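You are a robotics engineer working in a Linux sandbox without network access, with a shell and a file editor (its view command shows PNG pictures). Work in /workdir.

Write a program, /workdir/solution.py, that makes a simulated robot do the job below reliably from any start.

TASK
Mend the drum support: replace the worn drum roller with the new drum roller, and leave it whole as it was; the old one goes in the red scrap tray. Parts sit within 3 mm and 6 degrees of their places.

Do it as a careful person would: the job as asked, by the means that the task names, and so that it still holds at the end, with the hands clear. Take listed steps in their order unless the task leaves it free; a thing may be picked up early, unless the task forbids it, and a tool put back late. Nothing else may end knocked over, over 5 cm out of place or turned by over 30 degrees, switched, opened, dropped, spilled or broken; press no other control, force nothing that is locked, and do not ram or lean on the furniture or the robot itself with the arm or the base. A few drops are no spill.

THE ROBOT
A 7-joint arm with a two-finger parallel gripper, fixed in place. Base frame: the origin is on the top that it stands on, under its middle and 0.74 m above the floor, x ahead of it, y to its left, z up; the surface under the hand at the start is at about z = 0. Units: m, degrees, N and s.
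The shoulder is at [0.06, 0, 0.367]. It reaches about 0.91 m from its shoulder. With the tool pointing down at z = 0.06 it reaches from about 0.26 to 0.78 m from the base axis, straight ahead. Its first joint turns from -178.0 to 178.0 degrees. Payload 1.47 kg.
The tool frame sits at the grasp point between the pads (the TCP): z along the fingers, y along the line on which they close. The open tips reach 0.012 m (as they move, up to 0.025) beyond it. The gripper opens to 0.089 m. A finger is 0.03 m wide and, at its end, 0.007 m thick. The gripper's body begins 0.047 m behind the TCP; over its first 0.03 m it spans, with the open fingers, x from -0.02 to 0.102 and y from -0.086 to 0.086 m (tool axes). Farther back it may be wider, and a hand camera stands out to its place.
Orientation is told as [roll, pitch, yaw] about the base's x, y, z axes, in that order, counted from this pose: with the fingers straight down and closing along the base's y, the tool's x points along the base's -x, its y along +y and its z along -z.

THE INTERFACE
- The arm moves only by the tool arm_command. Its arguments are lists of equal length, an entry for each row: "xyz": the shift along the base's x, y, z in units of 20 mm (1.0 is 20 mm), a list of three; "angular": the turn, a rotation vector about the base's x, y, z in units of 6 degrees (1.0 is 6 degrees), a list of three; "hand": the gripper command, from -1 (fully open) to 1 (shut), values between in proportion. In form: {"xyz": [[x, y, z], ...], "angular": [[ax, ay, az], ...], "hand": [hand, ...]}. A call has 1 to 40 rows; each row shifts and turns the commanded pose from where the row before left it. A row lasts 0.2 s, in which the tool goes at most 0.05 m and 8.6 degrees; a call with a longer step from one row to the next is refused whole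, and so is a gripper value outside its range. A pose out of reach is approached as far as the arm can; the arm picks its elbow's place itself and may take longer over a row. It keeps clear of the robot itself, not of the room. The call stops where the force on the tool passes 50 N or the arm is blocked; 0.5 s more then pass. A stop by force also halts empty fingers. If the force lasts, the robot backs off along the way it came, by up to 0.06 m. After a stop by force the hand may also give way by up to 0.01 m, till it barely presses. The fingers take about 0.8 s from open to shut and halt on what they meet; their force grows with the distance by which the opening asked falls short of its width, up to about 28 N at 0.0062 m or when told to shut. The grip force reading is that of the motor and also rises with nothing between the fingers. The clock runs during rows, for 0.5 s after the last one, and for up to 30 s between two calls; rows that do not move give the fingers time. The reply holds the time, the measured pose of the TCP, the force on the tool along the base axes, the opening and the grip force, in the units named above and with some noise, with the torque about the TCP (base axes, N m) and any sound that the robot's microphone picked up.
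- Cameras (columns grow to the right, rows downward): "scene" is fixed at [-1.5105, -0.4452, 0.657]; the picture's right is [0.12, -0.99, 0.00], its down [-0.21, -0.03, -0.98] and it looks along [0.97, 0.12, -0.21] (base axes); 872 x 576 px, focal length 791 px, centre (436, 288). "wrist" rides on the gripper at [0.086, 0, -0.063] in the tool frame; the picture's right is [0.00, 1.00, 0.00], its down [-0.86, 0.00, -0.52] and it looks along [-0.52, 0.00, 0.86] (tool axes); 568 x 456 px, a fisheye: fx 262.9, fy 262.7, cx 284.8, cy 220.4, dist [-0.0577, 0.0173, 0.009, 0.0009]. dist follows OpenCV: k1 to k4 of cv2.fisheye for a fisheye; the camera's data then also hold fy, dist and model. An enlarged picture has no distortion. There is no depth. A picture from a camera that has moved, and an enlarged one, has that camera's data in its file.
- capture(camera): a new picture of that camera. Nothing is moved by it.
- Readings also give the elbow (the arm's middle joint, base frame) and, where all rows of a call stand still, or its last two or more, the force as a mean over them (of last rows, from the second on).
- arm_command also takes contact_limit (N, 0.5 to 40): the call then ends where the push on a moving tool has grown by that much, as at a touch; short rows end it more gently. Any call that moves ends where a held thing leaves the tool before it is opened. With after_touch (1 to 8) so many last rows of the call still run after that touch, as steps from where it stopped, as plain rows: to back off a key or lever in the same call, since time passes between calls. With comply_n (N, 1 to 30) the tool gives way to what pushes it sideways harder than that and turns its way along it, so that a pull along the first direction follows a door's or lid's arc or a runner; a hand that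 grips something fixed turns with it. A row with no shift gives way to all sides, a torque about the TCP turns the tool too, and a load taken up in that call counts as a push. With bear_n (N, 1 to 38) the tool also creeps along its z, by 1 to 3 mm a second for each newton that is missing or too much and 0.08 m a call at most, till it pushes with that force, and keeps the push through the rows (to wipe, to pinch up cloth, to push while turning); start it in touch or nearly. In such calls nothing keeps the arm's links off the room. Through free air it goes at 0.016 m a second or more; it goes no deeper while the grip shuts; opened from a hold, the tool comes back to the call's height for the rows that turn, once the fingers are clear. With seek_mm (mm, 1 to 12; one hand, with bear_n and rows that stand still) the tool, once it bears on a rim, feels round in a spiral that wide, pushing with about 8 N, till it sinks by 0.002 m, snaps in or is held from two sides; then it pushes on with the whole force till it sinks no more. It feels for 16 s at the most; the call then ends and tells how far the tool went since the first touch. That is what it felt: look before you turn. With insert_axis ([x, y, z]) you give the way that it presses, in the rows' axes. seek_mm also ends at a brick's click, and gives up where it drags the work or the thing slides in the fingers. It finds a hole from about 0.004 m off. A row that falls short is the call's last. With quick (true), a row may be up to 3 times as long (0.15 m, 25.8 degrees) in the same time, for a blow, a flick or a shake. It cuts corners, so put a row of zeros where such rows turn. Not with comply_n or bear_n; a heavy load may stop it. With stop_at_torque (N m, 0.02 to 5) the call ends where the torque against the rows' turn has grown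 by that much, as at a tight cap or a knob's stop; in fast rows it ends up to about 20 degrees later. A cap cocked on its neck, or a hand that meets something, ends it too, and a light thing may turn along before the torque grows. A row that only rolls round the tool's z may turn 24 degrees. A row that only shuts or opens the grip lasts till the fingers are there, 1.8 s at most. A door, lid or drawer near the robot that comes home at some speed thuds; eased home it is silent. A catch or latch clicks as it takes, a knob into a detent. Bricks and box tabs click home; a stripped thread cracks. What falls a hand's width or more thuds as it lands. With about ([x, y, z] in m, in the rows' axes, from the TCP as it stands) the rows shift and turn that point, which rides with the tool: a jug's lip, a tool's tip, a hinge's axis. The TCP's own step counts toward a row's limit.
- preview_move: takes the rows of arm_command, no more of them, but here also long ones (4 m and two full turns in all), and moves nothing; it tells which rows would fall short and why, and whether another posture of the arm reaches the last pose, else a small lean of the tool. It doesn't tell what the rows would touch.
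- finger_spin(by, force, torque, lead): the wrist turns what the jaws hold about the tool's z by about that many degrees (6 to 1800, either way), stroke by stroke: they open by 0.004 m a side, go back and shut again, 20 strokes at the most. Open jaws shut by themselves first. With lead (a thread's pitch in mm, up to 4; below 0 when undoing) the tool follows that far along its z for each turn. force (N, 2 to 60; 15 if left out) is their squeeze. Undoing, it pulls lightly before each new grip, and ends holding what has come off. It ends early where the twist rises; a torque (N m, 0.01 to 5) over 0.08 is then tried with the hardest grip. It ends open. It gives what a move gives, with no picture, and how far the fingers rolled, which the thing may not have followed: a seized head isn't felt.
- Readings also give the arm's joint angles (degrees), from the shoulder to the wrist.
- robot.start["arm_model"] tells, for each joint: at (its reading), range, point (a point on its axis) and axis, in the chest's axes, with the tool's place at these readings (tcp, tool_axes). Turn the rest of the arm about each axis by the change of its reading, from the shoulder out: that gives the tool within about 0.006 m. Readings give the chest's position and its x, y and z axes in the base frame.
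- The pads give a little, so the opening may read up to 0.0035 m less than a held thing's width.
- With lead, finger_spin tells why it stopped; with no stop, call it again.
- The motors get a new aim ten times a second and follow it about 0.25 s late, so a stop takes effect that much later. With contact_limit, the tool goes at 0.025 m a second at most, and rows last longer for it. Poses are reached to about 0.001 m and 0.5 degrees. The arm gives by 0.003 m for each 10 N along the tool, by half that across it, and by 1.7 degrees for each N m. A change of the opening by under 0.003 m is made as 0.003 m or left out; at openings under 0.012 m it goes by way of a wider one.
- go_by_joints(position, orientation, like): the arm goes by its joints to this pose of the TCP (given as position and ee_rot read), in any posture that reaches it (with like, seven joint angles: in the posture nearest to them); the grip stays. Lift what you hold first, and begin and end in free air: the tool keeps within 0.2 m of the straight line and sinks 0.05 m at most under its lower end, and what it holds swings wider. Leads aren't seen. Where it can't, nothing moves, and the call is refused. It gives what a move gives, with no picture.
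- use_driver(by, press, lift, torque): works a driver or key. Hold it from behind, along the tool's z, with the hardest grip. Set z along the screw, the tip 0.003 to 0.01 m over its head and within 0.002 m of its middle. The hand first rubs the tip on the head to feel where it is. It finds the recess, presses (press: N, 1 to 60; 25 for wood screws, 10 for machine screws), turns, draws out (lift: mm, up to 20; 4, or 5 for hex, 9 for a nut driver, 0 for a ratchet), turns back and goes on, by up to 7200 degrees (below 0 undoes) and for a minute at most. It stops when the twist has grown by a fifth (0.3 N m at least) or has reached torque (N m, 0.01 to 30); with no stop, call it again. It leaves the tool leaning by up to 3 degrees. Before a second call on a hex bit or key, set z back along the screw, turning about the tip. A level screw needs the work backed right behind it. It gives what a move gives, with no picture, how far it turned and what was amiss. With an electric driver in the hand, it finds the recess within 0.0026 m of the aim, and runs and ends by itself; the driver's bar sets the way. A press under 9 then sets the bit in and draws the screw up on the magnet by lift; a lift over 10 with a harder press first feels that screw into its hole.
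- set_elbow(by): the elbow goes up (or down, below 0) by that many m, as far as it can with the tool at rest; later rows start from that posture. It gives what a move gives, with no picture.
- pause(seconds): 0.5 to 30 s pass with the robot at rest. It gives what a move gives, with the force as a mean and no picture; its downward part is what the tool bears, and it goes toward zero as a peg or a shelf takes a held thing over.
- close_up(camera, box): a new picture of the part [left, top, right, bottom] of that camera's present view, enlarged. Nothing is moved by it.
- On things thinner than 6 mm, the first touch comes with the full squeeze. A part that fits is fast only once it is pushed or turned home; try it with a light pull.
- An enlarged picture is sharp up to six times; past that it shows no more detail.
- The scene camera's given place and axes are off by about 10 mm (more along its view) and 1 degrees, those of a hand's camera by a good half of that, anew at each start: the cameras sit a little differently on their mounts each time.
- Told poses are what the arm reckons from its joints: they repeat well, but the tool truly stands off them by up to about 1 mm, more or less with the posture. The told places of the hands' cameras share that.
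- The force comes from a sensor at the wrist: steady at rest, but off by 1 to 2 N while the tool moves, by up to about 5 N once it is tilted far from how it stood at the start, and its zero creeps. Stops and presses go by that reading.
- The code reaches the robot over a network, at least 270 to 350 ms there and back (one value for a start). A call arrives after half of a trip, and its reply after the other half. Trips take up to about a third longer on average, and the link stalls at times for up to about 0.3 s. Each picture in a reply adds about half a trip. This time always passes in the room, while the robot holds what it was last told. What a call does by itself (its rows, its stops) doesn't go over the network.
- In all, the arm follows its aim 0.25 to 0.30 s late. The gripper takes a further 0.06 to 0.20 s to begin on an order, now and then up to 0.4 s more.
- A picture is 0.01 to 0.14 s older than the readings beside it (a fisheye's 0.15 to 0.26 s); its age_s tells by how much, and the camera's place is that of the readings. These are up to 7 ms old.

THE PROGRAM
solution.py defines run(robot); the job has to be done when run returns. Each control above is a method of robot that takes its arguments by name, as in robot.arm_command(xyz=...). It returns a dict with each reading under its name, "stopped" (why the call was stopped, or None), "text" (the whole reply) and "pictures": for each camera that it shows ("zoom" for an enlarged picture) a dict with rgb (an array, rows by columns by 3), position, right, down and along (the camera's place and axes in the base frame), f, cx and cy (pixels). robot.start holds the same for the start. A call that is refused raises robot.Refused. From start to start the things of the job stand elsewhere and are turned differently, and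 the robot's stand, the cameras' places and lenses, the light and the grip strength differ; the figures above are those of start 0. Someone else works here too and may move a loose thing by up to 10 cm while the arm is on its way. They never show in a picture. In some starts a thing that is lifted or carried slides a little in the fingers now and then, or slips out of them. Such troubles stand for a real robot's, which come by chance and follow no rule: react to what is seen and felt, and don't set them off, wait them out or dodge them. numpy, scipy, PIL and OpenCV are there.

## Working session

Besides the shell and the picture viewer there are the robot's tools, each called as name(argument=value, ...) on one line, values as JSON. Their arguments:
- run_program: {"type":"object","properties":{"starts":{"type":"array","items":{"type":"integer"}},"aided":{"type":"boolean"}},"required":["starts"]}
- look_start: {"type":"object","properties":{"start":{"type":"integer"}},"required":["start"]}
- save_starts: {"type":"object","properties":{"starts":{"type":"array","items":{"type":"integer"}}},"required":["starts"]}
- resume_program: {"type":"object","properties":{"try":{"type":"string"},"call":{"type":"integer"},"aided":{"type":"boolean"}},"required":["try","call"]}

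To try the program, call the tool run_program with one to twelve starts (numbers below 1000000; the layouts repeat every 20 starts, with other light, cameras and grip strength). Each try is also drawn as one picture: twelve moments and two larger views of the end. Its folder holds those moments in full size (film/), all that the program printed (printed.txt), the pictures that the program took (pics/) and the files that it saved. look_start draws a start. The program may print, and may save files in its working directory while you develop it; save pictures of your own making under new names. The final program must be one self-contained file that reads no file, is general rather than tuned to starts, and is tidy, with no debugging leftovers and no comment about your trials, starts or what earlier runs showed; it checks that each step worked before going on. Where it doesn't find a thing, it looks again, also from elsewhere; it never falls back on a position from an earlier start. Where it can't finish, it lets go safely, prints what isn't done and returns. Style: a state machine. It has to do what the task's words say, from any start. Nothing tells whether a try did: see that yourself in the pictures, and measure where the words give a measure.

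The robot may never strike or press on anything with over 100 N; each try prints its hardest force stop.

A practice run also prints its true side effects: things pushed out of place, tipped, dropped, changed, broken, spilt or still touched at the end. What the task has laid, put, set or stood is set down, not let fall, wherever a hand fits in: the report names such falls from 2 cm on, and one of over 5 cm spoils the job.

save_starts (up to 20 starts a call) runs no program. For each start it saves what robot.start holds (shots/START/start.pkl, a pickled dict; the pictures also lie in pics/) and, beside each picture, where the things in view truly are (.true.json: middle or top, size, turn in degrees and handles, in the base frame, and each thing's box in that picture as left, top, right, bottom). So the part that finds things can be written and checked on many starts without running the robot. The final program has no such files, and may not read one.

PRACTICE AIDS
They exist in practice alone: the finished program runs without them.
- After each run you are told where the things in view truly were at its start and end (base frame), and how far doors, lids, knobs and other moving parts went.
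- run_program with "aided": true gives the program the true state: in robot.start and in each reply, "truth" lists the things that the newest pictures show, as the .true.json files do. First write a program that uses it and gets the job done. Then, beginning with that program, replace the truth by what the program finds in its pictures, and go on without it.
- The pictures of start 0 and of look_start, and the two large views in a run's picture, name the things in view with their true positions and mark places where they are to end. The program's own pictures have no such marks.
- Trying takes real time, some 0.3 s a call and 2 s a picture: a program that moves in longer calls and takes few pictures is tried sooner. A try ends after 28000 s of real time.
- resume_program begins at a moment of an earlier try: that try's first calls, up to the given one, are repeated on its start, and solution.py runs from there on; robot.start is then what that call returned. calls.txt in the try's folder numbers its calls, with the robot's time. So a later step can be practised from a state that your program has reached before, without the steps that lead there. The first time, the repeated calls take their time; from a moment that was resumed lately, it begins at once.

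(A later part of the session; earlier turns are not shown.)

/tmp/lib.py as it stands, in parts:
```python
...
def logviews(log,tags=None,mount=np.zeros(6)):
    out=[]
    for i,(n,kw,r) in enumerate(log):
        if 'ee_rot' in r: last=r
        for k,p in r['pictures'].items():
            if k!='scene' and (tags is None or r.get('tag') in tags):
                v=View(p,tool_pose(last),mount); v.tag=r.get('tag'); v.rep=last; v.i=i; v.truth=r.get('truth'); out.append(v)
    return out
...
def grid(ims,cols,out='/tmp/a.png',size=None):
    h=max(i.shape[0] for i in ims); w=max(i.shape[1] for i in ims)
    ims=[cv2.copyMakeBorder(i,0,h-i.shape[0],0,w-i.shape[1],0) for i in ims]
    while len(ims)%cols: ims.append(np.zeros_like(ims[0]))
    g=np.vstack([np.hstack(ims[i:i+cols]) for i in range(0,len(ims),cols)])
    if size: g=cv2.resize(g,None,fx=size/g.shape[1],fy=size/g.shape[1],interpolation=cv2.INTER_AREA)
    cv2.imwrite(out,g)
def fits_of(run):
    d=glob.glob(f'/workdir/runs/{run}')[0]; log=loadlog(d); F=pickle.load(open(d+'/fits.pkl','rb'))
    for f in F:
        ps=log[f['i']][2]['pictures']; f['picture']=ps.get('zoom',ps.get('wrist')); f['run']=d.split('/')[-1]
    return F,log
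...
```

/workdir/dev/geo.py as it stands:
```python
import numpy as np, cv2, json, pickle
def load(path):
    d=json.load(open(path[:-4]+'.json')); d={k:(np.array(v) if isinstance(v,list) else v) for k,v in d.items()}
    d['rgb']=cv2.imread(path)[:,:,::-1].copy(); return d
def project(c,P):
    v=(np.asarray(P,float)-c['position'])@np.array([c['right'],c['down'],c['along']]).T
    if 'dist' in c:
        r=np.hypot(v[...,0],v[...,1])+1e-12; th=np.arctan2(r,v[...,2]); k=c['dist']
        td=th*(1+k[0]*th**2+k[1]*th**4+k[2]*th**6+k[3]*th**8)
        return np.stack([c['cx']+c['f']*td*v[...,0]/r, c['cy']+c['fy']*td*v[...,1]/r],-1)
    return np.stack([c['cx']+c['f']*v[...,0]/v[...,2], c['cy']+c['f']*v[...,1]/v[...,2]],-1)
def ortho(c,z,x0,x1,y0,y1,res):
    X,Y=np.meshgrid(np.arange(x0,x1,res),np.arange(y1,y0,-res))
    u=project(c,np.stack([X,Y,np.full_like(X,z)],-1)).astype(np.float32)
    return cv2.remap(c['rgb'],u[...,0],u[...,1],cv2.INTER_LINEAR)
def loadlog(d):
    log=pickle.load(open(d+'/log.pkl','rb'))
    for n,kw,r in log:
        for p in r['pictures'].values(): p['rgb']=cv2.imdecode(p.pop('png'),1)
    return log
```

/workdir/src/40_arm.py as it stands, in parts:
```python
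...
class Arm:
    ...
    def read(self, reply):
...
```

run_program(starts=[44,45,46,47,48,49,50,51,52,53,54,55])

```text
start 44: the program ran to its end; ended at 437 s after 249 calls; force stops 0; side effects: none; picture: runs/021_start44/film.png
truly, at the start (base frame, m): support bracket middle [0.457, 0.272, 0.037], turned -135.0 degrees; new drum roller middle [0.684, 0.484, 0.016], turned -137.0 degrees; idler pulley middle [0.404, 0.22, 0.028], turned -135.0 degrees; keeper bar middle [0.457, 0.272, 0.057], turned -135.0 degrees; axle cap middle [0.511, 0.325, 0.073], turned -135.0 degrees; axle cap middle [0.404, 0.22, 0.073], turned -135.0 degrees; worn drum roller middle [0.511, 0.325, 0.028], turned -135.0 degrees; red scrap tray top [0.253, 0.023, 0.004], turned -116.0 degrees; drum support leaflet middle [0.703, 0.068, 0.133], turned -134.0 degrees; scrap tray middle [0.253, 0.023, 0.015], turned -116.0 degrees
truly, at the end (base frame, m): support bracket middle [0.456, 0.273, 0.037], turned -135.0 degrees; new drum roller middle [0.508, 0.326, 0.028], turned -129.0 degrees; idler pulley middle [0.403, 0.22, 0.028], turned -135.0 degrees; keeper bar middle [0.456, 0.274, 0.057], turned -135.0 degrees; axle cap middle [0.508, 0.326, 0.073], turned -134.0 degrees; axle cap middle [0.403, 0.219, 0.073], turned -134.0 degrees; worn drum roller middle [0.271, 0.023, 0.016], turned -173.0 degrees; red scrap tray top [0.253, 0.023, 0.004], turned -116.0 degrees; spares tray middle [0.688, 0.407, 0.007], turned -137.0 degrees; drum support leaflet middle [0.703, 0.068, 0.133], turned -134.0 degrees
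keeper bar, locate: it is not where it was expected
The roller is replaced.

start 45: the program ran to its end; ended at 394 s after 234 calls; force stops 0; side effects: none; picture: runs/021_start45/film.png
truly, at the start (base frame, m): support bracket middle [0.368, 0.223, 0.037], turned 12.0 degrees; new drum roller middle [0.007, 0.243, 0.016], turned -5.0 degrees; idler pulley middle [0.441, 0.238, 0.028], turned 12.0 degrees; keeper bar middle [0.368, 0.223, 0.057], turned 12.0 degrees; axle cap middle [0.295, 0.208, 0.073], turned 12.0 degrees; axle cap middle [0.441, 0.238, 0.073], turned 12.0 degrees; worn drum roller middle [0.295, 0.208, 0.028], turned 12.0 degrees; red scrap tray top [0.656, 0.27, 0.004], turned 27.0 degrees
truly, at the end (base frame, m): support bracket middle [0.368, 0.223, 0.037], turned 12.0 degrees; new drum roller middle [0.294, 0.208, 0.028], turned -97.0 degrees; idler pulley middle [0.441, 0.238, 0.028], turned 12.0 degrees; keeper bar middle [0.368, 0.223, 0.057], turned 12.0 degrees; axle cap middle [0.294, 0.208, 0.073], turned 12.0 degrees; axle cap middle [0.441, 0.238, 0.073], turned 12.0 degrees; spares tray middle [0.063, 0.297, 0.007], turned -5.0 degrees; drum support leaflet middle [0.347, 0.554, 0.133], turned -3.0 degrees; scrap tray middle [0.656, 0.27, 0.015], turned 27.0 degrees
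The roller is replaced.

start 46: the program ran to its end; ended at 382 s after 232 calls; force stops 0; side effects: none; picture: runs/021_start46/film.png
truly, at the start (base frame, m): support bracket middle [0.468, -0.239, 0.037], turned 156.0 degrees; new drum roller middle [0.794, -0.243, 0.016], turned 180.0 degrees; idler pulley middle [0.399, -0.208, 0.028], turned 156.0 degrees; keeper bar middle [0.468, -0.239, 0.057], turned 156.0 degrees; axle cap middle [0.536, -0.269, 0.073], turned 156.0 degrees; axle cap middle [0.399, -0.208, 0.073], turned 156.0 degrees; worn drum roller middle [0.536, -0.269, 0.028], turned 156.0 degrees; red scrap tray top [0.178, -0.272, 0.004], turned 176.0 degrees; scrap tray middle [0.178, -0.272, 0.015], turned 176.0 degrees; drum support leaflet middle [0.496, -0.545, 0.133], turned 179.0 degrees
truly, at the end (base frame, m): support bracket middle [0.468, -0.239, 0.037], turned 156.0 degrees; new drum roller middle [0.536, -0.269, 0.028], turned 174.0 degrees; idler pulley middle [0.399, -0.208, 0.028], turned 156.0 degrees; keeper bar middle [0.468, -0.239, 0.057], turned 156.0 degrees; axle cap middle [0.536, -0.269, 0.073], turned 157.0 degrees; axle cap middle [0.399, -0.208, 0.073], turned 156.0 degrees; worn drum roller middle [0.177, -0.271, 0.016], turned 107.0 degrees; red scrap tray top [0.178, -0.272, 0.004], turned 176.0 degrees; drum support leaflet middle [0.496, -0.545, 0.133], turned 179.0 degrees; spares tray middle [0.743, -0.303, 0.007], turned 180.0 degrees; scrap tray middle [0.178, -0.272, 0.015], turned 176.0 degrees
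The roller is replaced.

start 47: the program ran to its end; ended at 380 s after 232 calls; force stops 0; side effects: none; picture: runs/021_start47/film.png
truly, at the start (base frame, m): support bracket middle [0.4, 0.145, 0.037], turned -121.0 degrees; new drum roller middle [0.65, 0.395, 0.016], turned -134.0 degrees; idler pulley middle [0.361, 0.081, 0.028], turned -121.0 degrees; keeper bar middle [0.4, 0.145, 0.057], turned -121.0 degrees; axle cap middle [0.438, 0.21, 0.073], turned -121.0 degrees; axle cap middle [0.361, 0.081, 0.073], turned -121.0 degrees; worn drum roller middle [0.438, 0.21, 0.028], turned -121.0 degrees; red scrap tray top [0.243, -0.043, 0.004], turned -121.0 degrees; drum support leaflet middle [0.671, -0.019, 0.133], turned -135.0 degrees; scrap tray middle [0.243, -0.043, 0.015], turned -121.0 degrees
truly, at the end (base frame, m): support bracket middle [0.397, 0.146, 0.037], turned -120.0 degrees; new drum roller middle [0.434, 0.211, 0.028], turned -109.0 degrees; idler pulley middle [0.359, 0.081, 0.028], turned -120.0 degrees; keeper bar middle [0.397, 0.146, 0.057], turned -120.0 degrees; axle cap middle [0.435, 0.211, 0.073], turned -115.0 degrees; axle cap middle [0.359, 0.081, 0.073], turned -119.0 degrees; worn drum roller middle [0.266, -0.049, 0.016], turned 167.0 degrees; red scrap tray top [0.243, -0.043, 0.004], turned -121.0 degrees; spares tray middle [0.658, 0.317, 0.007], turned -135.0 degrees; drum support leaflet middle [0.671, -0.019, 0.133], turned -135.0 degrees; scrap tray middle [0.243, -0.043, 0.015], turned -121.0 degrees
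The roller is replaced.

start 48: the program ran to its end; ended at 424 s after 251 calls; force stops 0; side effects: none; picture: runs/021_start48/film.png
truly, at the start (base frame, m): support bracket middle [0.481, 0.221, 0.037], turned -3.0 degrees; new drum roller middle [0.101, 0.24, 0.016], turned 6.0 degrees; idler pulley middle [0.556, 0.218, 0.028], turned -3.0 degrees; keeper bar middle [0.481, 0.221, 0.057], turned -3.0 degrees; axle cap middle [0.406, 0.225, 0.073], turned -3.0 degrees; axle cap middle [0.556, 0.218, 0.073], turned -3.0 degrees; worn drum roller middle [0.406, 0.225, 0.028], turned -3.0 degrees; red scrap tray top [0.703, 0.266, 0.004], turned -4.0 degrees; spares tray middle [0.144, 0.306, 0.007], turned 6.0 degrees; drum support leaflet middle [0.421, 0.571, 0.133], turned -4.0 degrees
truly, at the end (base frame, m): support bracket middle [0.48, 0.22, 0.037], turned -2.0 degrees; new drum roller middle [0.405, 0.223, 0.028], turned -76.0 degrees; idler pulley middle [0.554, 0.217, 0.028], turned -2.0 degrees; keeper bar middle [0.48, 0.219, 0.057], turned -2.0 degrees; axle cap middle [0.405, 0.222, 0.073], turned -2.0 degrees; axle cap middle [0.555, 0.217, 0.073], turned -9.0 degrees; worn drum roller middle [0.69, 0.259, 0.016], turned 23.0 degrees; red scrap tray top [0.703, 0.267, 0.004], turned -4.0 degrees; spares tray middle [0.144, 0.306, 0.007], turned 6.0 degrees; drum support leaflet middle [0.421, 0.571, 0.133], turned -4.0 degrees; scrap tray middle [0.703, 0.267, 0.015], turned -4.0 degrees
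cap of the pulley's axle, locate: it is not where it was expected
The roller is replaced.

start 49: the program ran to its end; ended at 381 s after 235 calls; force stops 0; side effects: none; picture: runs/021_start49/film.png
truly, at the start (base frame, m): support bracket middle [0.354, 0.224, 0.037], turned -3.0 degrees; new drum roller middle [0.014, 0.243, 0.016], turned 6.0 degrees; idler pulley middle [0.429, 0.221, 0.028], turned -3.0 degrees; keeper bar middle [0.354, 0.224, 0.057], turned -3.0 degrees; axle spacer middle [0.279, 0.227, 0.046], turned -3.0 degrees; axle spacer middle [0.429, 0.221, 0.046], turned -3.0 degrees; axle cap middle [0.279, 0.227, 0.073], turned -3.0 degrees; axle cap middle [0.429, 0.221, 0.073], turned -3.0 degrees; worn drum roller middle [0.279, 0.227, 0.028], turned -3.0 degrees; red scrap tray top [0.634, 0.251, 0.004], turned -7.0 degrees; drum support leaflet middle [0.333, 0.554, 0.133], turned 0.0 degrees; scrap tray middle [0.634, 0.251, 0.015], turned -7.0 degrees
truly, at the end (base frame, m): support bracket middle [0.354, 0.223, 0.037], turned -3.0 degrees; new drum roller middle [0.279, 0.227, 0.028], turned -97.0 degrees; idler pulley middle [0.428, 0.22, 0.028], turned -3.0 degrees; keeper bar middle [0.353, 0.223, 0.057], turned -3.0 degrees; axle spacer middle [0.279, 0.226, 0.046], turned -3.0 degrees; axle spacer middle [0.428, 0.22, 0.046], turned -3.0 degrees; axle cap middle [0.279, 0.227, 0.073], turned -2.0 degrees; axle cap middle [0.428, 0.22, 0.073], turned -2.0 degrees; worn drum roller middle [0.636, 0.25, 0.016], turned 24.0 degrees; red scrap tray top [0.634, 0.251, 0.004], turned -7.0 degrees; spares tray middle [0.058, 0.308, 0.007], turned 6.0 degrees; drum support leaflet middle [0.333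, 0.554, 0.133], turned 0.0 degrees; scrap tray middle [0.634, 0.251, 0.015], turned -7.0 degrees
The roller is replaced.

start 50: the program ran to its end; ended at 591 s after 355 calls; force stops 0; side effects: none; picture: runs/021_start50/film.png
truly, at the start (base frame, m): support bracket middle [0.38, 0.278, 0.037], turned -142.0 degrees; new drum roller middle [0.655, 0.534, 0.016], turned -128.0 degrees; idler pulley middle [0.321, 0.232, 0.028], turned -142.0 degrees; keeper bar middle [0.38, 0.278, 0.057], turned -142.0 degrees; axle spacer middle [0.44, 0.324, 0.046], turned -142.0 degrees; axle cap middle [0.44, 0.324, 0.073], turned -142.0 degrees; axle cap middle [0.321, 0.232, 0.073], turned -142.0 degrees; worn drum roller middle [0.44, 0.324, 0.028], turned -142.0 degrees; red scrap tray top [0.225, 0.081, 0.004], turned -105.0 degrees; scrap tray middle [0.225, 0.081, 0.015], turned -105.0 degrees; drum support leaflet middle [0.681, 0.102, 0.133], turned -136.0 degrees
truly, at the end (base frame, m): support bracket middle [0.382, 0.277, 0.037], turned -143.0 degrees; new drum roller middle [0.442, 0.322, 0.028], turned 160.0 degrees; idler pulley middle [0.322, 0.232, 0.028], turned -143.0 degrees; keeper bar middle [0.382, 0.278, 0.057], turned -143.0 degrees; axle spacer middle [0.441, 0.321, 0.046], turned -144.0 degrees; axle cap middle [0.442, 0.322, 0.073], turned -145.0 degrees; axle cap middle [0.322, 0.232, 0.073], turned -142.0 degrees; worn drum roller middle [0.24, 0.092, 0.016], turned -153.0 degrees; drum support leaflet middle [0.681, 0.102, 0.133], turned -136.0 degrees; spares tray middle [0.672, 0.458, 0.007], turned -128.0 degrees; scrap tray middle [0.225, 0.081, 0.015], turned -105.0 degrees
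new roller, insert: it does not go down to its seat
new roller, insert: it does not go down to its seat
new roller, insert: it does not go down to its seat
The roller is replaced.

start 51: the program ran to its end; ended at 393 s after 238 calls; force stops 0; side effects: none; picture: runs/021_start51/film.png
truly, at the start (base frame, m): support bracket middle [0.508, -0.042, 0.037], turned 151.0 degrees; new drum roller middle [0.841, -0.036, 0.016], turned -178.0 degrees; idler pulley middle [0.443, -0.006, 0.028], turned 151.0 degrees; keeper bar middle [0.508, -0.042, 0.057], turned 151.0 degrees; axle spacer middle [0.574, -0.079, 0.046], turned 151.0 degrees; axle spacer middle [0.443, -0.006, 0.046], turned 151.0 degrees; axle cap middle [0.574, -0.079, 0.073], turned 151.0 degrees; axle cap middle [0.443, -0.006, 0.073], turned 151.0 degrees; worn drum roller middle [0.574, -0.079, 0.028], turned 151.0 degrees; red scrap tray top [0.269, -0.051, 0.004], turned 178.0 degrees; drum support leaflet middle [0.539, -0.367, 0.133], turned -178.0 degrees
truly, at the end (base frame, m): support bracket middle [0.508, -0.042, 0.037], turned 151.0 degrees; new drum roller middle [0.574, -0.078, 0.028], turned 156.0 degrees; idler pulley middle [0.443, -0.006, 0.028], turned 151.0 degrees; keeper bar middle [0.509, -0.042, 0.057], turned 151.0 degrees; axle spacer middle [0.574, -0.078, 0.046], turned 120.0 degrees; axle cap middle [0.574, -0.079, 0.073], turned 151.0 degrees; axle cap middle [0.443, -0.006, 0.073], turned 151.0 degrees; worn drum roller middle [0.294, -0.055, 0.016], turned 166.0 degrees; red scrap tray top [0.269, -0.051, 0.004], turned 178.0 degrees; drum support leaflet middle [0.539, -0.367, 0.133], turned -178.0 degrees; spares tray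 middle [0.793, -0.098, 0.007], turned -179.0 degrees; scrap tray middle [0.269, -0.051, 0.015], turned 178.0 degrees
The roller is replaced.

start 52: the program ran to its end; ended at 393 s after 253 calls; force stops 0; side effects: none; picture: runs/021_start52/film.png
truly, at the start (base frame, m): support bracket middle [0.403, -0.14, 0.037], turned 155.0 degrees; new drum roller middle [0.751, -0.13, 0.016], turned -169.0 degrees; idler pulley middle [0.335, -0.108, 0.028], turned 155.0 degrees; keeper bar middle [0.403, -0.14, 0.057], turned 155.0 degrees; axle cap middle [0.471, -0.172, 0.073], turned 155.0 degrees; axle cap middle [0.335, -0.108, 0.073], turned 155.0 degrees; worn drum roller middle [0.471, -0.172, 0.028], turned 155.0 degrees; red scrap tray top [0.169, -0.172, 0.004], turned 171.0 degrees
truly, at the end (base frame, m): support bracket middle [0.403, -0.14, 0.037], turned 155.0 degrees; new drum roller middle [0.471, -0.172, 0.028], turned 178.0 degrees; idler pulley middle [0.335, -0.108, 0.028], turned 155.0 degrees; keeper bar middle [0.402, -0.14, 0.057], turned 155.0 degrees; axle cap middle [0.471, -0.172, 0.073], turned 155.0 degrees; axle cap middle [0.335, -0.108, 0.073], turned 154.0 degrees; worn drum roller middle [0.178, -0.193, 0.016], turned 121.0 degrees; red scrap tray top [0.169, -0.172, 0.004], turned 171.0 degrees; drum support leaflet middle [0.405, -0.469, 0.133], turned 178.0 degrees; spares tray middle [0.714, -0.198, 0.007], turned -169.0 degrees; scrap tray middle [0.169, -0.172, 0.015], turned 171.0 degrees
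spacer, park: it did not come to rest where it should
The roller is replaced.

start 53: the program ran to its end; ended at 384 s after 245 calls; force stops 0; side effects: none; picture: runs/021_start53/film.png
truly, at the start (base frame, m): support bracket middle [0.376, 0.233, 0.037], turned 6.0 degrees; idler pulley middle [0.45, 0.241, 0.028], turned 6.0 degrees; keeper bar middle [0.376, 0.233, 0.057], turned 6.0 degrees; axle spacer middle [0.301, 0.225, 0.046], turned 6.0 degrees; axle spacer middle [0.45, 0.241, 0.046], turned 6.0 degrees; axle cap middle [0.301, 0.225, 0.073], turned 6.0 degrees; axle cap middle [0.45, 0.241, 0.073], turned 6.0 degrees; worn drum roller middle [0.301, 0.225, 0.028], turned 6.0 degrees; red scrap tray top [0.651, 0.264, 0.004], turned -5.0 degrees
truly, at the end (base frame, m): support bracket middle [0.375, 0.23, 0.037], turned 5.0 degrees; new drum roller middle [0.301, 0.224, 0.028], turned -83.0 degrees; idler pulley middle [0.45, 0.236, 0.028], turned 5.0 degrees; keeper bar middle [0.375, 0.23, 0.057], turned 5.0 degrees; axle cap middle [0.3, 0.224, 0.073], turned 6.0 degrees; axle cap middle [0.45, 0.237, 0.073], turned 6.0 degrees; worn drum roller middle [0.653, 0.264, 0.016], turned 23.0 degrees; red scrap tray top [0.652, 0.264, 0.004], turned -5.0 degrees; spares tray middle [0.06, 0.295, 0.007], turned 0.0 degrees; drum support leaflet middle [0.29, 0.554, 0.133], turned -3.0 degrees; scrap tray middle [0.652, 0.264, 0.015], turned -5.0 degrees
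truly, parts that move: brown mailing carton back bottom flap turns from 90 (shut) to 0 (open) degrees: 0 at the start, 0 to 0 on the way, 0 at the end; brown mailing carton left bottom flap turns from 90 (shut) to 0 (open) degrees: 0 at the start, 0 to 0 on the way, 0 at the end; brown mailing carton front bottom flap turns from 90 (shut) to 0 (open) degrees: 0 at the start, 0 to 0 on the way, 0 at the end
The roller is replaced.

start 54: the program ran to its end; ended at 390 s after 234 calls; force stops 0; side effects: none; picture: runs/021_start54/film.png
truly, at the start (base frame, m): support bracket middle [0.45, -0.141, 0.037], turned 155.0 degrees; new drum roller middle [0.785, -0.134, 0.016], turned 178.0 degrees; idler pulley middle [0.382, -0.11, 0.028], turned 155.0 degrees; keeper bar middle [0.45, -0.141, 0.057], turned 155.0 degrees; axle cap middle [0.518, -0.173, 0.073], turned 155.0 degrees; axle cap middle [0.382, -0.11, 0.073], turned 155.0 degrees; worn drum roller middle [0.518, -0.173, 0.028], turned 155.0 degrees; red scrap tray top [0.199, -0.147, 0.004], turned 172.0 degrees; scrap tray middle [0.199, -0.147, 0.015], turned 172.0 degrees; drum support leaflet middle [0.495, -0.451, 0.133], turned 176.0 degrees
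truly, at the end (base frame, m): support bracket middle [0.45, -0.142, 0.037], turned 155.0 degrees; new drum roller middle [0.517, -0.173, 0.028], turned 164.0 degrees; idler pulley middle [0.382, -0.11, 0.028], turned 155.0 degrees; keeper bar middle [0.45, -0.142, 0.057], turned 155.0 degrees; axle cap middle [0.517, -0.173, 0.073], turned 154.0 degrees; axle cap middle [0.382, -0.11, 0.073], turned 154.0 degrees; worn drum roller middle [0.213, -0.162, 0.016], turned 133.0 degrees; red scrap tray top [0.199, -0.147, 0.004], turned 172.0 degrees; drum support leaflet middle [0.495, -0.451, 0.133], turned 176.0 degrees; spares tray middle [0.733, -0.193, 0.007], turned 178.0 degrees; scrap tray middle [0.199, -0.147, 0.015], turned 172.0 degrees
The roller is replaced.

start 55: the program ran to its end; ended at 383 s after 232 calls; force stops 0; side effects: none; picture: runs/021_start55/film.png
truly, at the start (base frame, m): support bracket middle [0.436, 0.268, 0.037], turned -6.0 degrees; new drum roller middle [0.117, 0.24, 0.016], turned 17.0 degrees; idler pulley middle [0.51, 0.259, 0.028], turned -6.0 degrees; keeper bar middle [0.436, 0.268, 0.057], turned -6.0 degrees; axle spacer middle [0.361, 0.276, 0.046], turned -6.0 degrees; axle cap middle [0.361, 0.276, 0.073], turned -6.0 degrees; axle cap middle [0.51, 0.259, 0.073], turned -6.0 degrees; worn drum roller middle [0.361, 0.276, 0.028], turned -6.0 degrees; red scrap tray top [0.714, 0.251, 0.004], turned 3.0 degrees
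truly, at the end (base frame, m): support bracket middle [0.435, 0.265, 0.037], turned -7.0 degrees; new drum roller middle [0.361, 0.274, 0.028], turned -65.0 degrees; idler pulley middle [0.509, 0.256, 0.028], turned -7.0 degrees; keeper bar middle [0.434, 0.265, 0.057], turned -6.0 degrees; axle cap middle [0.36, 0.274, 0.073], turned -5.0 degrees; axle cap middle [0.509, 0.256, 0.073], turned -4.0 degrees; worn drum roller middle [0.696, 0.242, 0.016], turned 21.0 degrees; spares tray middle [0.147, 0.312, 0.007], turned 17.0 degrees; drum support leaflet middle [0.444, 0.581, 0.133], turned 0.0 degrees; scrap tray middle [0.714, 0.251, 0.015], turned 3.0 degrees
truly, parts that move: brown mailing carton back top flap turns from 90 (shut) to 0 (open) degrees: 0 at the start, 0 to 0 on the way, 0 at the end; brown mailing carton back wall turns from 90 (shut) to 0 (open) degrees: 178 at the start, 178 to 178 on the way, 178 at the end; brown mailing carton right bottom flap turns from 90 (shut) to 0 (open) degrees: -0 at the start, -0 to -0 on the way, -0 at the end; brown mailing carton back bottom flap turns from 90 (shut) to 0 (open) degrees: 0 at the start, 0 to 0 on the way, 0 at the end; brown mailing carton front bottom flap turns from 90 (shut) to 0 (open) degrees: 0 at the start, 0 to 0 on the way, 0 at the end; brown mailing carton left top flap turns from 90 (shut) to 0 (open) degrees: 0 at the start, 0 to 0 on the way, 0 at the end; brown mailing carton left wall turns from 90 (shut) to 0 (open) degrees: 2 at the start, 2 to 2 on the way, 2 at the end
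The roller is replaced.
```

```bash
cd /workdir && ls runs | tail -15 && grep -n -B6 -A14 '!! new roller' runs/021_start50/notes.txt | cut -c1-200 | head -90
```

```text
018_start34
019_start33
020_start33
021_start44
021_start45
021_start46
021_start47
021_start48
021_start49
021_start50
021_start51
021_start52
021_start53
021_start54
021_start55
51-137 insert new roller True 0.03493 [-0.0001, -0.0003] [0.4, 0.3, -0.8]
52-138 wiggle new roller 0.03163 [0.0002, -0.0006] [-1.9, 1.1, 1.0]
53-141 wiggle new roller 0.02523 [0.0003, -0.0005] [-1.7, 1.0, 0.7]
54-144 wiggle new roller 0.01823 [0.0001, -0.0004] [-2.1, 0.8, 1.2]
55-146 wiggle new roller 0.01223 [0.0001, -0.0001] [-4.1, -0.2, 2.1]
56-150 wiggle new roller 0.008518 [0.0001, -0.0003] [-4.1, -0.8, 2.2]
57:152 !! new roller, insert: it does not go down to its seat
58-156 gauge new roller [0.4, -0.3, 0.2] [0.1, 0.0, -0.0] 0.8717 0.8717 0.8715
59-158 down new roller 0.0002138 True
60-161 check new roller [-0.2, 0.2, 0.2] [-0.0, -0.0, -0.0] 0.9107
61-163 grip new roller (np.float64(22.10604883534856), np.float64(0.0), np.float64(0.0)) 0
62-166 locate new roller [0.0, -0.1, -0.5] [-0.0, -0.0, -0.0] 0.9524
63-169 grasp new roller 0.0571 [0.5, 0.2, 0.4]
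64-170 tug new roller [0.5, -0.5, -0.8] 0
65-173 pin new roller [1.0, -0.4, 0.4] [0.0, 0.0, 0.0] 0.9677
66-175 gauge new roller [-0.6, -0.2, 0.2] [0.3, 0.1, 0.0] 0.883 0.883 0.8902
67-180 insert new roller True 0.03527 [0.0001, -0.0002] [0.4, -0.4, -0.6]
68-182 wiggle new roller 0.03248 [-0.0001, -0.0001] [-0.2, -1.2, -0.7]
69-184 wiggle new roller 0.02968 [-0.0001, -0.0002] [-2.8, -1.3, 1.3]
70-187 wiggle new roller 0.02338 [-0.0001, -0.0003] [-4.0, -2.8, 3.1]
71:189 !! new roller, insert: it does not go down to its seat
72-193 gauge new roller [0.3, 0.1, 0.2] [0.1, 0.2, -0.0] 0.8866 0.8866 0.8863
73-195 down new roller 0.0003035 True
74-198 check new roller [-0.0, -0.1, -0.2] [0.0, 0.0, 0.0] 0.9507
75-200 grip new roller (np.float64(22.16913665977895), np.float64(0.0), np.float64(0.0)) 0
76-203 locate new roller [0.2, 0.3, 0.1] [-0.0, -0.0, 0.0] 0.9258
77-206 grasp new roller 0.0567 [0.7, -0.4, 0.3]
78-207 tug new roller [0.4, -0.2, -0.1] 0
79-210 pin new roller [-0.0, -0.0, 0.3] [0.0, 0.0, 0.0] 0.9763
80-212 gauge new roller [-0.3, -0.5, -0.1] [0.2, 0.0, -0.0] 0.8784 0.8784 0.8785
81-217 insert new roller True 0.03505 [-0.0002, 0.0005] [0.6, -0.6, 0.3]
82-218 wiggle new roller 0.03255 [0.0004, -0.0002] [-0.2, -0.6, -1.1]
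83-220 wiggle new roller 0.02955 [0.0004, -0.0004] [-2.4, -1.7, 2.0]
84-222 wiggle new roller 0.02125 [0.0003, -0.0002] [-2.7, -1.4, 1.5]
85-225 wiggle new roller 0.01525 [0.0003, -0.0002] [-3.9, -2.3, 3.2]
86:227 !! new roller, insert: it does not go down to its seat
87-231 gauge new roller [0.2, 0.3, 0.3] [0.1, 0.1, 0.0] 0.8813 0.8813 0.8813
88-233 down new roller -0.0001905 True
89-236 check new roller [-0.1, -0.0, -0.1] [-0.0, 0.0, 0.0] 0.953
90-238 grip new roller (np.float64(22.072744854387253), np.float64(0.0), np.float64(0.0)) 0
91-241 locate new roller [-0.0, -0.2, -0.2] [-0.0, -0.0, -0.0] 0.9538
92-244 grasp new roller 0.0567 [0.6, 0.3, 0.0]
93-245 tug new roller [0.6, -0.1, -0.6] 0
94-248 pin new roller [0.4, -0.0, 0.3] [0.0, 0.0, 0.0] 0.9478
95-250 gauge new roller [-0.1, -0.4, 0.5] [-0.1, 0.2, -0.0] 0.896 0.896 0.896
96-255 insert new roller True -0.0003917 [0.0001, -0.0002] [0.9, -0.2, 0.4]
97-258 check new roller [0.1, -0.1, -0.4] [0.0, 0.0, 0.0] 0.8412
98-260 grip spacer (np.float64(-0.14661704503046735), np.float64(0.0), np.float64(0.0)) 0
99-264 locate spacer [-0.1, -0.2, -0.1] [0.0, 0.0, 0.0] 0.9479
100-267 grasp spacer 0.0239 [1.2, -0.2, 0.4]
```

```bash
cd /workdir && for s in 44 48 52; do echo == $s; grep -B4 -A6 '!! [^T]' runs/021_start$s/notes.txt | cut -c1-200; done; cat /tmp/lib.py; cat /tmp/calls.py
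```

```text
== 44
161 insert spacer True 0.0008169 [0.0007, -0.0003] [-0.5, 0.5, 0.8]
164 check spacer [-0.3, -0.8, 0.2] [0.0, 0.0, 0.0] 0.8047
166 grip keeper bar (0, np.float64(0.0), np.float64(0.0)) 0.002112
169 locate keeper bar [14.4, 20.3, -2.0] [-8.7, -3.0, 0.9] 0.1819
169 !! keeper bar, locate: it is not where it was expected
174 first 0.028 [0.3424, 0.4655, 0.004] 0.9151 0.9841
176 second 0.028 [0.3425, 0.4655, 0.005] 1.409 0.99 -0.002154
177 grip keeper bar (0, np.float64(0.0), np.float64(0.0)) 0.01324
181 locate keeper bar [0.8, 0.2, -1.6] [-0.0, -0.0, 0.2] 0.7381
184 grasp keeper bar 0.0281 [-0.2, -0.1, 0.2]
185 tug keeper bar [0.1, -0.2, -1.3] 0
== 48
184 wiggle keeper bar 0.0166 [-0.0001, -0.0001] [-0.3, 0.2, -1.8]
188 check keeper bar [1.0, 0.2, -0.2] [0.0, 0.0, -0.0] 0.8209
190 grip cap of the pulley's axle (np.float64(0.0851332364842321), np.float64(0.0), np.float64(0.0)) 0
193 locate cap of the pulley's axle [-21.4, -20.9, -1.1] [0.0, -0.0, -0.0] 0
193 !! cap of the pulley's axle, locate: it is not where it was expected
198 first 0.0259 [0.4802, 0.1005, 0.0086] 0.693 0.8522
200 second 0.0259 [0.4802, 0.1002, 0.009] 0.6723 0.94 -0.001155
201 grip cap of the pulley's axle (np.float64(-3.881092316086601), np.float64(0.0), np.float64(0.0)) 0
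205 locate cap of the pulley's axle [0.7, 0.2, 1.5] [0.0, 0.0, 0.0] 0.9845
208 grasp cap of the pulley's axle 0.0257 [0.1, -0.2, -0.1]
209 tug cap of the pulley's axle [0.0, -0.5, -0.9] 0
== 52
74 grasp spacer 0.0242 [-0.1, -0.1, 0.2]
75 tug spacer [-0.2, -0.2, 0.3] 2
79 gauge spacer [0.6, -0.3, 0.6] [-0.3, 0.0, 0.0] 0.8923 0.8923 0.8965
80 down spacer 0.0119 True
80 !! spacer, park: it did not come to rest where it should
84 gauge spacer [-0.0, 0.2, -0.0] [0.3, -0.2, -0.0] 0.8731 0.8731 0.8736
86 down spacer 0.0008744 True
89 check spacer [-1.9, -0.2, 0.8] [0.0, -0.0, -0.0] 0.9864
94 first 0.14 [0.169, -0.1715, 0.0154] 0.7161 0.7809
96 second 0.14 [0.1671, -0.1742, 0.0107] 0.2393 0.8502 -0.00469
97 grip worn roller (np.float64(-0.008200207288616923), np.float64(0.0), np.float64(0.0)) 0
import sys,glob,pickle; sys.path.insert(0,'/workdir/dev')
from geo import loadlog
for _f in sorted(glob.glob('/workdir/src/[0-9]*.py')): exec(compile(open(_f).read(),_f,'exec'))
np.set_printoptions(linewidth=200,suppress=True)
def tool_pose(r): return pose(r['position'],Rotation.from_euler('xyz',r['ee_rot'],degrees=True).as_matrix()@DOWNWARD)
def logviews(log,tags=None,mount=np.zeros(6)):
    out=[]
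    for i,(n,kw,r) in enumerate(log):
        if 'ee_rot' in r: last=r
        for k,p in r['pictures'].items():
            if k!='scene' and (tags is None or r.get('tag') in tags):
                v=View(p,tool_pose(last),mount); v.tag=r.get('tag'); v.rep=last; v.i=i; v.truth=r.get('truth'); out.append(v)
    return out
def draw(v,edges,im=None,col=(0,255,0),k=1):
    if im is None: im=cv2.resize(v.picture['rgb'][:,:,::-1].copy(),None,fx=k,fy=k,interpolation=cv2.INTER_CUBIC)
    px=v.project(edges[:,0]) if edges.ndim==3 else edges
    for p in px:
        if np.all(np.abs(p)<5000): cv2.circle(im,tuple(int(q) for q in np.round(((p+0.5)*k-0.5)*16)),14,col,-1,cv2.LINE_AA,4)
    return im
def grid(ims,cols,out='/tmp/a.png',size=None):
    h=max(i.shape[0] for i in ims); w=max(i.shape[1] for i in ims)
    ims=[cv2.copyMakeBorder(i,0,h-i.shape[0],0,w-i.shape[1],0) for i in ims]
    while len(ims)%cols: ims.append(np.zeros_like(ims[0]))
    g=np.vstack([np.hstack(ims[i:i+cols]) for i in range(0,len(ims),cols)])
    if size: g=cv2.resize(g,None,fx=size/g.shape[1],fy=size/g.shape[1],interpolation=cv2.INTER_AREA)
    cv2.imwrite(out,g)
def fits_of(run):
    d=glob.glob(f'/workdir/runs/{run}')[0]; log=loadlog(d); F=pickle.load(open(d+'/fits.pkl','rb'))
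    for f in F:
        ps=log[f['i']][2]['pictures']; f['picture']=ps.get('zoom',ps.get('wrist')); f['run']=d.split('/')[-1]
    return F,log
def view_of(f): return View(f['picture'],f['tool'],f['mount'])
def show(f,k=1):
    v=view_of(f); sh=globals()[f['shape']]
    im=draw(v,placed(f['pose'],sh.look(v,f['pose'])[0]),k=k)
    cv2.putText(im,'%s %d %s %.2f'%(f['run'],f['i'],'/'.join(f['by'][:2]),f['q']),(5,20),0,0.6,(0,255,255),2); return im
import sys,pickle,numpy as np,glob
d=glob.glob('/workdir/runs/'+sys.argv[1])[0]; log=pickle.load(open(d+'/log.pkl','rb'))
skip=('clock','position','ee_rot','wrist_force','moment','finger_gap','finger_force','joint angles','elbow','chest position','chest axes',"joints allow a turn about the tool's z of",'mean force')
for i in range(int(sys.argv[2]),min(len(log),int(sys.argv[3])+1)):
    n,kw,r=log[i]
    ex=' | '.join(l[:110] for l in r['text'].split('\n') if l.split(':')[0] not in skip and 'f, cx' not in l)
    if 'position' in r:
        print(i,n[:3],len(kw.get('xyz',[])),{k:v for k,v in kw.items() if k not in('xyz','angular','hand','position','orientation','like')} or '',r['clock'],np.round(np.array(r['position'])*1000,1).tolist(),list(r['ee_rot']),'F',list(r['wrist_force']),'gap',r['finger_gap'],r['finger_force'],np.round(r['joint angles']).astype(int).tolist() if len(sys.argv)>4 else '',ex)
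    else: print(i,n,ex[:150])
```

```bash
cd /workdir && python /tmp/calls.py 021_start50 131 152 | cut -c1-260; echo; python /tmp/calls.py 021_start50 249 255 | cut -c1-260; echo; python /tmp/calls.py 021_start52 75 86 | cut -c1-260
```

```text
131 close_up 
132 arm 1  234.0 [439.9, 320.2, 118.3] [0.5, 34.0, -143.0] F [0.9, -0.1, -0.6] gap 0.0571 27.5  
133 arm 2 {'contact_limit': 4} 235.3 [440.0, 322.2, 115.6] [0.5, 34.0, -143.0] F [0.3, 0.1, -1.0] gap 0.0571 28.1  
134 arm 11 {'contact_limit': 4} 238.4 [439.7, 321.1, 94.4] [-0.1, 33.8, -142.8] F [0.3, 0.1, -0.5] gap 0.0571 28.3  
135 arm 2 {'contact_limit': 4} 239.7 [440.6, 320.2, 92.6] [0.6, 33.6, -142.8] F [1.0, -0.5, -0.9] gap 0.0571 27.2  
136 arm 22 {'contact_limit': 4} 241.4 [440.0, 320.9, 89.3] [0.6, 33.5, -142.8] F [0.4, 0.3, -0.8] gap 0.0571 27.7  stopped in row 4: the force on the tool changed by as much as was asked; the commanded pose now lies on the ro
137 arm 2 {'bear_n': 5, 'insert_axis': [0, 0, -1]} 242.9 [440.3, 320.5, 86.0] [0.4, 33.5, -142.8] F [-1.9, 1.1, 1.0] gap 0.0571 28.2  
138 arm 18 {'contact_limit': 3} 244.3 [440.1, 320.7, 84.0] [0.5, 33.5, -142.8] F [-0.2, 0.9, -1.3] gap 0.0571 27.3  stopped in row 3: the force on the tool changed by as much as was asked; the commanded pose now lies on the ro
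139 arm 2 {'bear_n': 5, 'insert_axis': [0, 0, -1]} 245.8 [440.3, 321.2, 81.7] [0.4, 33.5, -142.8] F [-2.2, 0.5, 1.1] gap 0.0571 28.0  
140 arm 2 {'bear_n': 5, 'insert_axis': [0, 0, -1]} 247.1 [440.4, 320.6, 79.6] [0.4, 33.5, -142.8] F [-1.7, 1.0, 0.7] gap 0.0571 27.3  
141 arm 15 {'contact_limit': 3} 248.6 [440.0, 320.6, 76.2] [0.5, 33.5, -142.8] F [-0.2, 0.6, -1.3] gap 0.0571 27.3  stopped in row 3: the force on the tool changed by as much as was asked; the commanded pose now lies on the ro
142 arm 2 {'bear_n': 5, 'insert_axis': [0, 0, -1]} 249.9 [440.5, 321.2, 74.7] [0.5, 33.4, -142.8] F [-2.7, -0.2, 0.5] gap 0.0571 27.4  
143 arm 2 {'bear_n': 5, 'insert_axis': [0, 0, -1]} 251.2 [440.2, 320.7, 72.6] [0.4, 33.5, -142.8] F [-2.1, 0.8, 1.2] gap 0.0571 27.0  
144 arm 12 {'contact_limit': 3} 252.8 [440.2, 320.6, 69.3] [0.4, 33.4, -142.8] F [-1.7, 1.6, -1.6] gap 0.0571 27.6  stopped in row 3: the force on the tool changed by as much as was asked; the commanded pose now lies on the ro
145 arm 2 {'bear_n': 5, 'insert_axis': [0, 0, -1]} 254.1 [440.3, 321.0, 66.6] [0.3, 33.4, -142.7] F [-4.1, -0.2, 2.1] gap 0.0571 28.0  
146 arm 9 {'contact_limit': 3} 255.5 [440.4, 320.9, 66.2] [0.3, 33.3, -142.7] F [-2.0, 0.7, -0.8] gap 0.0571 27.4  stopped in row 2: the force on the tool changed by as much as was asked; the commanded pose now lies on the ro
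147 arm 2 {'bear_n': 5, 'insert_axis': [0, 0, -1]} 256.9 [440.4, 320.9, 65.2] [0.2, 33.6, -143.0] F [-5.1, -1.3, 3.8] gap 0.0571 27.8  
148 arm 2 {'bear_n': 5, 'insert_axis': [0, 0, -1]} 258.2 [440.4, 321.1, 64.5] [0.2, 33.5, -143.0] F [-5.3, -1.3, 3.7] gap 0.0571 27.4  
149 arm 2 {'bear_n': 5, 'insert_axis': [0, 0, -1]} 259.6 [440.4, 321.1, 62.9] [0.7, 33.0, -142.7] F [-4.1, -0.8, 2.2] gap 0.0571 27.6  
150 arm 7 {'contact_limit': 3} 261.2 [440.3, 321.2, 59.0] [0.8, 33.0, -142.6] F [-3.3, 0.1, -1.1] gap 0.0571 27.5  stopped in row 4: the force on the tool changed by as much as was asked; the commanded pose now lies on the ro
151 arm 2 {'bear_n': 5, 'insert_axis': [0, 0, -1]} 262.5 [440.4, 321.1, 57.1] [0.7, 32.9, -142.6] F [-6.9, -2.2, 4.2] gap 0.0571 28.1  
152 arm 3  264.2 [442.6, 320.6, 127.4] [0.9, 33.2, -142.5] F [0.2, 0.0, -0.7] gap 0.0571 27.9  

249 close_up 
250 arm 1  416.4 [442.4, 321.7, 114.1] [-0.2, 0.6, -143.7] F [0.6, 0.1, -0.8] gap 0.0567 27.8  
251 arm 2 {'contact_limit': 4} 417.8 [442.4, 322.2, 111.2] [0.0, 0.1, -143.7] F [0.7, -0.1, -0.5] gap 0.0567 28.2  
252 arm 11 {'contact_limit': 4} 420.9 [442.6, 322.0, 90.5] [-0.1, 0.3, -144.0] F [1.1, 0.3, -0.8] gap 0.0567 27.7  
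253 arm 2 {'contact_limit': 4} 422.2 [442.5, 322.0, 88.2] [-0.1, 0.3, -144.0] F [0.7, -0.2, -0.7] gap 0.0567 27.1  
254 arm 22 {'contact_limit': 4} 427.7 [442.7, 321.6, 49.7] [-0.1, 0.3, -143.5] F [0.9, -0.2, 0.4] gap 0.0567 26.9  stopped in row 22: the force on the tool changed by as much as was asked; the commanded pose now lies on the r
255 arm 1  429.0 [442.7, 321.6, 49.7] [-0.1, 0.3, -143.5] F [1.0, 0.0, 0.1] gap 0.0703 0.1  

75 arm 1  111.0 [471.1, -172.1, 118.3] [-0.2, 0.0, 155.1] F [-0.1, -0.2, 0.1] gap 0.0242 28.0  
76 arm 5  112.9 [576.6, -89.1, 118.5] [-0.1, 0.0, 155.1] F [-0.3, 0.0, 0.3] gap 0.0242 28.0  
77 arm 4  114.5 [575.7, -87.9, 58.7] [-0.2, 0.1, 155.6] F [-0.1, 0.1, 0.1] gap 0.0242 27.9  
78 close_up 
79 arm 5 {'contact_limit': 4} 117.2 [576.1, -89.4, 39.5] [-0.9, 0.1, 155.6] F [0.3, -0.1, 0.9] gap 0.0242 27.8  stopped in row 5: the force on the tool changed by as much as was asked; the commanded pose now lies on the ro
80 arm 3  118.8 [575.8, -88.7, 117.9] [-0.8, 0.0, 155.6] F [-0.3, 0.0, -0.1] gap 0.0242 28.0  
81 arm 4  120.5 [466.6, -38.0, 117.0] [-0.5, -0.2, 155.2] F [0.0, -0.1, 0.3] gap 0.0242 28.0  
82 arm 4  122.1 [466.7, -37.3, 57.4] [-0.4, 0.3, 155.2] F [-0.2, 0.0, 0.2] gap 0.0242 28.1  
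83 close_up 
84 arm 5 {'contact_limit': 4} 124.6 [468.3, -38.0, 35.9] [-0.1, -0.1, 155.1] F [-0.1, 0.0, 0.0] gap 0.0242 28.2  
85 arm 7 {'contact_limit': 3} 126.8 [468.2, -38.0, 28.5] [-0.4, -0.2, 155.4] F [-0.2, -0.1, 0.3] gap 0.0242 27.9  stopped in row 6: the force on the tool changed by as much as was asked; the commanded pose now lies on the ro
86 arm 1  128.2 [467.2, -37.6, 28.5] [-0.4, -0.2, 155.4] F [-0.2, -0.1, 0.1] gap 0.0359 0.0  
```

```bash
cd /workdir && grep -h -E ' (insert|wiggle) ' runs/021_start*/notes.txt | awk '{print}' | cut -c1-120 | grep -v -E 'insert .* True -?0\.00[01]|e-05' | head -70; grep -c wiggle runs/021_start*/notes.txt
```

```text
215 insert cap of the pulley's axle True 0.009552 [0.0001, 0.0002] [-0.2, 0.1, 0.2]
216 wiggle cap of the pulley's axle 0.006252 [0.0004, 0.0001] [-0.2, -0.1, 0.1]
240 insert cap of the roller's axle True 0.00975 [-0.0, 0.0001] [-0.2, -0.1, 0.3]
242 wiggle cap of the roller's axle 0.006949 [0.0004, 0.0005] [-0.3, -0.1, 0.2]
226 insert cap of the roller's axle True 0.0105 [0.0005, 0.0005] [0.5, 0.1, 0.5]
227 wiggle cap of the roller's axle 0.007799 [0.0004, -0.0001] [0.3, -0.3, 0.1]
224 insert cap of the roller's axle True 0.01011 [0.0002, 0.0] [-0.1, -0.5, -0.1]
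225 wiggle cap of the roller's axle 0.005711 [0.0003, -0.0] [-2.2, -1.5, 0.5]
183 insert keeper bar True 0.021 [0.0, -0.0005] [-0.2, -0.6, -1.5]
184 wiggle keeper bar 0.0166 [-0.0001, -0.0001] [-0.3, 0.2, -1.8]
217 insert cap of the pulley's axle True 0.01003 [0.0003, 0.0] [-0.4, -0.5, -0.5]
218 wiggle cap of the pulley's axle 0.006132 [0.0002, -0.0003] [-1.9, 0.0, 0.3]
242 insert cap of the roller's axle True 0.01036 [0.0006, 0.0004] [0.2, -0.3, -0.6]
244 wiggle cap of the roller's axle 0.00196 [0.0009, 0.0003] [-0.7, 0.0, 2.4]
226 insert cap of the roller's axle True 0.0101 [0.0005, -0.0001] [0.7, 0.3, 0.5]
228 wiggle cap of the roller's axle 0.003203 [0.0005, 0.0001] [0.0, -0.1, 0.0]
137 insert new roller True 0.03493 [-0.0001, -0.0003] [0.4, 0.3, -0.8]
138 wiggle new roller 0.03163 [0.0002, -0.0006] [-1.9, 1.1, 1.0]
141 wiggle new roller 0.02523 [0.0003, -0.0005] [-1.7, 1.0, 0.7]
144 wiggle new roller 0.01823 [0.0001, -0.0004] [-2.1, 0.8, 1.2]
146 wiggle new roller 0.01223 [0.0001, -0.0001] [-4.1, -0.2, 2.1]
150 wiggle new roller 0.008518 [0.0001, -0.0003] [-4.1, -0.8, 2.2]
180 insert new roller True 0.03527 [0.0001, -0.0002] [0.4, -0.4, -0.6]
182 wiggle new roller 0.03248 [-0.0001, -0.0001] [-0.2, -1.2, -0.7]
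184 wiggle new roller 0.02968 [-0.0001, -0.0002] [-2.8, -1.3, 1.3]
187 wiggle new roller 0.02338 [-0.0001, -0.0003] [-4.0, -2.8, 3.1]
217 insert new roller True 0.03505 [-0.0002, 0.0005] [0.6, -0.6, 0.3]
218 wiggle new roller 0.03255 [0.0004, -0.0002] [-0.2, -0.6, -1.1]
220 wiggle new roller 0.02955 [0.0004, -0.0004] [-2.4, -1.7, 2.0]
222 wiggle new roller 0.02125 [0.0003, -0.0002] [-2.7, -1.4, 1.5]
225 wiggle new roller 0.01525 [0.0003, -0.0002] [-3.9, -2.3, 3.2]
320 insert cap of the pulley's axle True 0.01013 [0.0002, 0.0] [1.0, 0.0, 0.4]
322 wiggle cap of the pulley's axle 0.003734 [-0.0002, 0.0004] [-0.5, -1.5, 0.1]
346 insert cap of the roller's axle True 0.01029 [0.0003, 0.0001] [1.4, -0.4, 0.2]
347 wiggle cap of the roller's axle 0.006982 [0.0003, 0.0003] [-0.5, 1.0, 0.2]
204 insert cap of the pulley's axle True 0.00977 [0.0002, 0.0002] [0.2, -0.1, 0.8]
205 wiggle cap of the pulley's axle 0.00627 [-0.0, 0.0002] [0.1, 0.0, 0.4]
229 insert cap of the roller's axle True 0.009516 [-0.0, 0.0004] [-0.2, 0.2, 0.6]
231 wiggle cap of the roller's axle 0.005312 [0.0002, -0.0] [-0.3, -2.7, 1.7]
142 insert new roller True 0.03448 [0.0002, -0.0] [0.4, -0.7, -0.4]
143 wiggle new roller 0.03059 [0.0001, 0.0006] [-0.7, -0.7, -0.8]
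146 wiggle new roller 0.02589 [0.0006, 0.0001] [-2.6, -0.8, 1.8]
149 wiggle new roller 0.02068 [0.0003, 0.0003] [-3.2, -2.4, 2.2]
152 wiggle new roller 0.01398 [0.0001, 0.0003] [-5.5, -2.7, 2.1]
154 wiggle new roller 0.009788 [-0.0, 0.0002] [-1.9, -1.3, 0.7]
156 wiggle new roller 0.004988 [0.0002, 0.0001] [-2.6, -1.0, 1.8]
222 insert cap of the pulley's axle True 0.009878 [0.0003, -0.0001] [0.4, 0.1, 0.3]
223 wiggle cap of the pulley's axle 0.006481 [-0.0, -0.0003] [0.0, 0.5, 0.4]
214 insert cap of the pulley's axle True 0.01079 [0.0005, 0.0003] [0.5, 0.2, 0.2]
215 wiggle cap of the pulley's axle 0.006794 [0.0001, 0.0001] [-1.5, 0.5, -0.7]
202 insert cap of the pulley's axle True 0.01008 [0.0003, -0.0004] [-0.1, 0.4, 0.2]
203 wiggle cap of the pulley's axle 0.007282 [0.0, -0.0004] [0.5, 0.0, -0.7]
runs/021_start44/notes.txt:2
runs/021_start45/notes.txt:1
runs/021_start46/notes.txt:1
runs/021_start47/notes.txt:0
runs/021_start48/notes.txt:3
runs/021_start49/notes.txt:1
runs/021_start50/notes.txt:14
runs/021_start51/notes.txt:2
runs/021_start52/notes.txt:7
runs/021_start53/notes.txt:1
runs/021_start54/notes.txt:1
runs/021_start55/notes.txt:0
```

```bash
cd /workdir && cat > /tmp/v.py <<'E'
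exec(open('/tmp/lib.py').read())
F,log=fits_of('021_start52')
vs=[v for v in logviews(log) if v.i in (5,6,7,78,83,88,93)]
print([v.i for v in logviews(log)][:12])
grid([v.picture['rgb'][:,:,::-1] for v in vs],3,size=1400)
E
python /tmp/v.py; ls dev; python /tmp/calls.py 021_start50 175 189 | cut -c1-170
```

```text
[0, 4, 6, 8, 10, 12, 16, 24, 29, 34, 42, 47]
base.py
build.sh
exp_drop.py
exp_insert.py
exp_pull.py
exp_reach.py
fake_slip.py
geo.py
hook.py
rec.py
sheet.py
vis.py
175 arm 1  300.1 [443.0, 321.2, 112.8] [0.6, 0.1, -143.5] F [0.2, -0.5, -0.7] gap 0.0571 27.5  
176 arm 2 {'contact_limit': 4} 301.4 [442.3, 323.3, 110.1] [0.2, 0.0, -143.5] F [0.6, 0.0, -0.2] gap 0.0571 27.8  
177 arm 11 {'contact_limit': 4} 304.7 [442.3, 322.4, 90.0] [0.7, 0.1, -143.4] F [0.7, -0.6, -0.4] gap 0.0571 27.3  
178 arm 2 {'contact_limit': 4} 306.1 [443.1, 322.2, 87.1] [0.2, -0.1, -143.4] F [0.3, -0.2, -1.0] gap 0.0571 27.6  
179 arm 21 {'contact_limit': 4} 307.7 [443.0, 322.2, 84.6] [0.2, -0.1, -143.4] F [0.4, -0.4, -0.6] gap 0.0571 27.6  stopped in row 4: the force on the tool changed by as 
180 arm 2 {'bear_n': 5, 'insert_axis': [0, 0, -1]} 309.1 [443.1, 322.3, 84.5] [0.1, -0.2, -143.4] F [-2.6, -2.8, 8.4] gap 0.0571 27.5  
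181 arm 2 {'bear_n': 5, 'insert_axis': [0, 0, -1]} 310.4 [442.8, 322.5, 81.8] [0.6, -0.3, -143.4] F [-0.2, -1.2, -0.7] gap 0.0571 27.7  
182 arm 19 {'contact_limit': 3} 311.9 [442.8, 322.4, 81.6] [0.6, -0.2, -143.4] F [-0.8, -0.8, -0.2] gap 0.0571 27.6  stopped in row 2: the force on the tool changed by as
183 arm 2 {'bear_n': 5, 'insert_axis': [0, 0, -1]} 313.3 [442.8, 322.4, 79.0] [0.5, -0.4, -143.4] F [-2.8, -1.3, 1.3] gap 0.0571 27.7  
184 arm 17 {'contact_limit': 3} 314.8 [442.9, 322.6, 76.7] [0.4, -0.4, -143.4] F [0.3, 0.1, -0.7] gap 0.0571 27.5  stopped in row 3: the force on the tool changed by as m
185 arm 2 {'bear_n': 5, 'insert_axis': [0, 0, -1]} 316.1 [442.9, 322.5, 74.5] [0.4, -0.6, -143.3] F [-2.5, -1.0, 1.4] gap 0.0571 27.5  
186 arm 3 {'bear_n': 5, 'insert_axis': [0, 0, -1]} 317.7 [442.8, 322.4, 72.7] [0.7, -0.5, -143.9] F [-4.0, -2.8, 3.1] gap 0.0571 27.7  
187 arm 14 {'contact_limit': 3} 319.3 [443.0, 322.5, 69.4] [0.5, -0.2, -143.8] F [-2.8, -1.4, 0.8] gap 0.0571 27.8  stopped in row 3: the force on the tool changed by as 
188 arm 2 {'bear_n': 5, 'insert_axis': [0, 0, -1]} 320.6 [442.9, 322.5, 68.4] [0.4, -0.4, -143.8] F [-5.6, -2.4, 3.7] gap 0.0571 27.5  
189 arm 2  322.1 [445.3, 323.4, 122.9] [0.5, 0.0, -143.8] F [0.5, 0.7, -0.7] gap 0.0567 27.4  
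```

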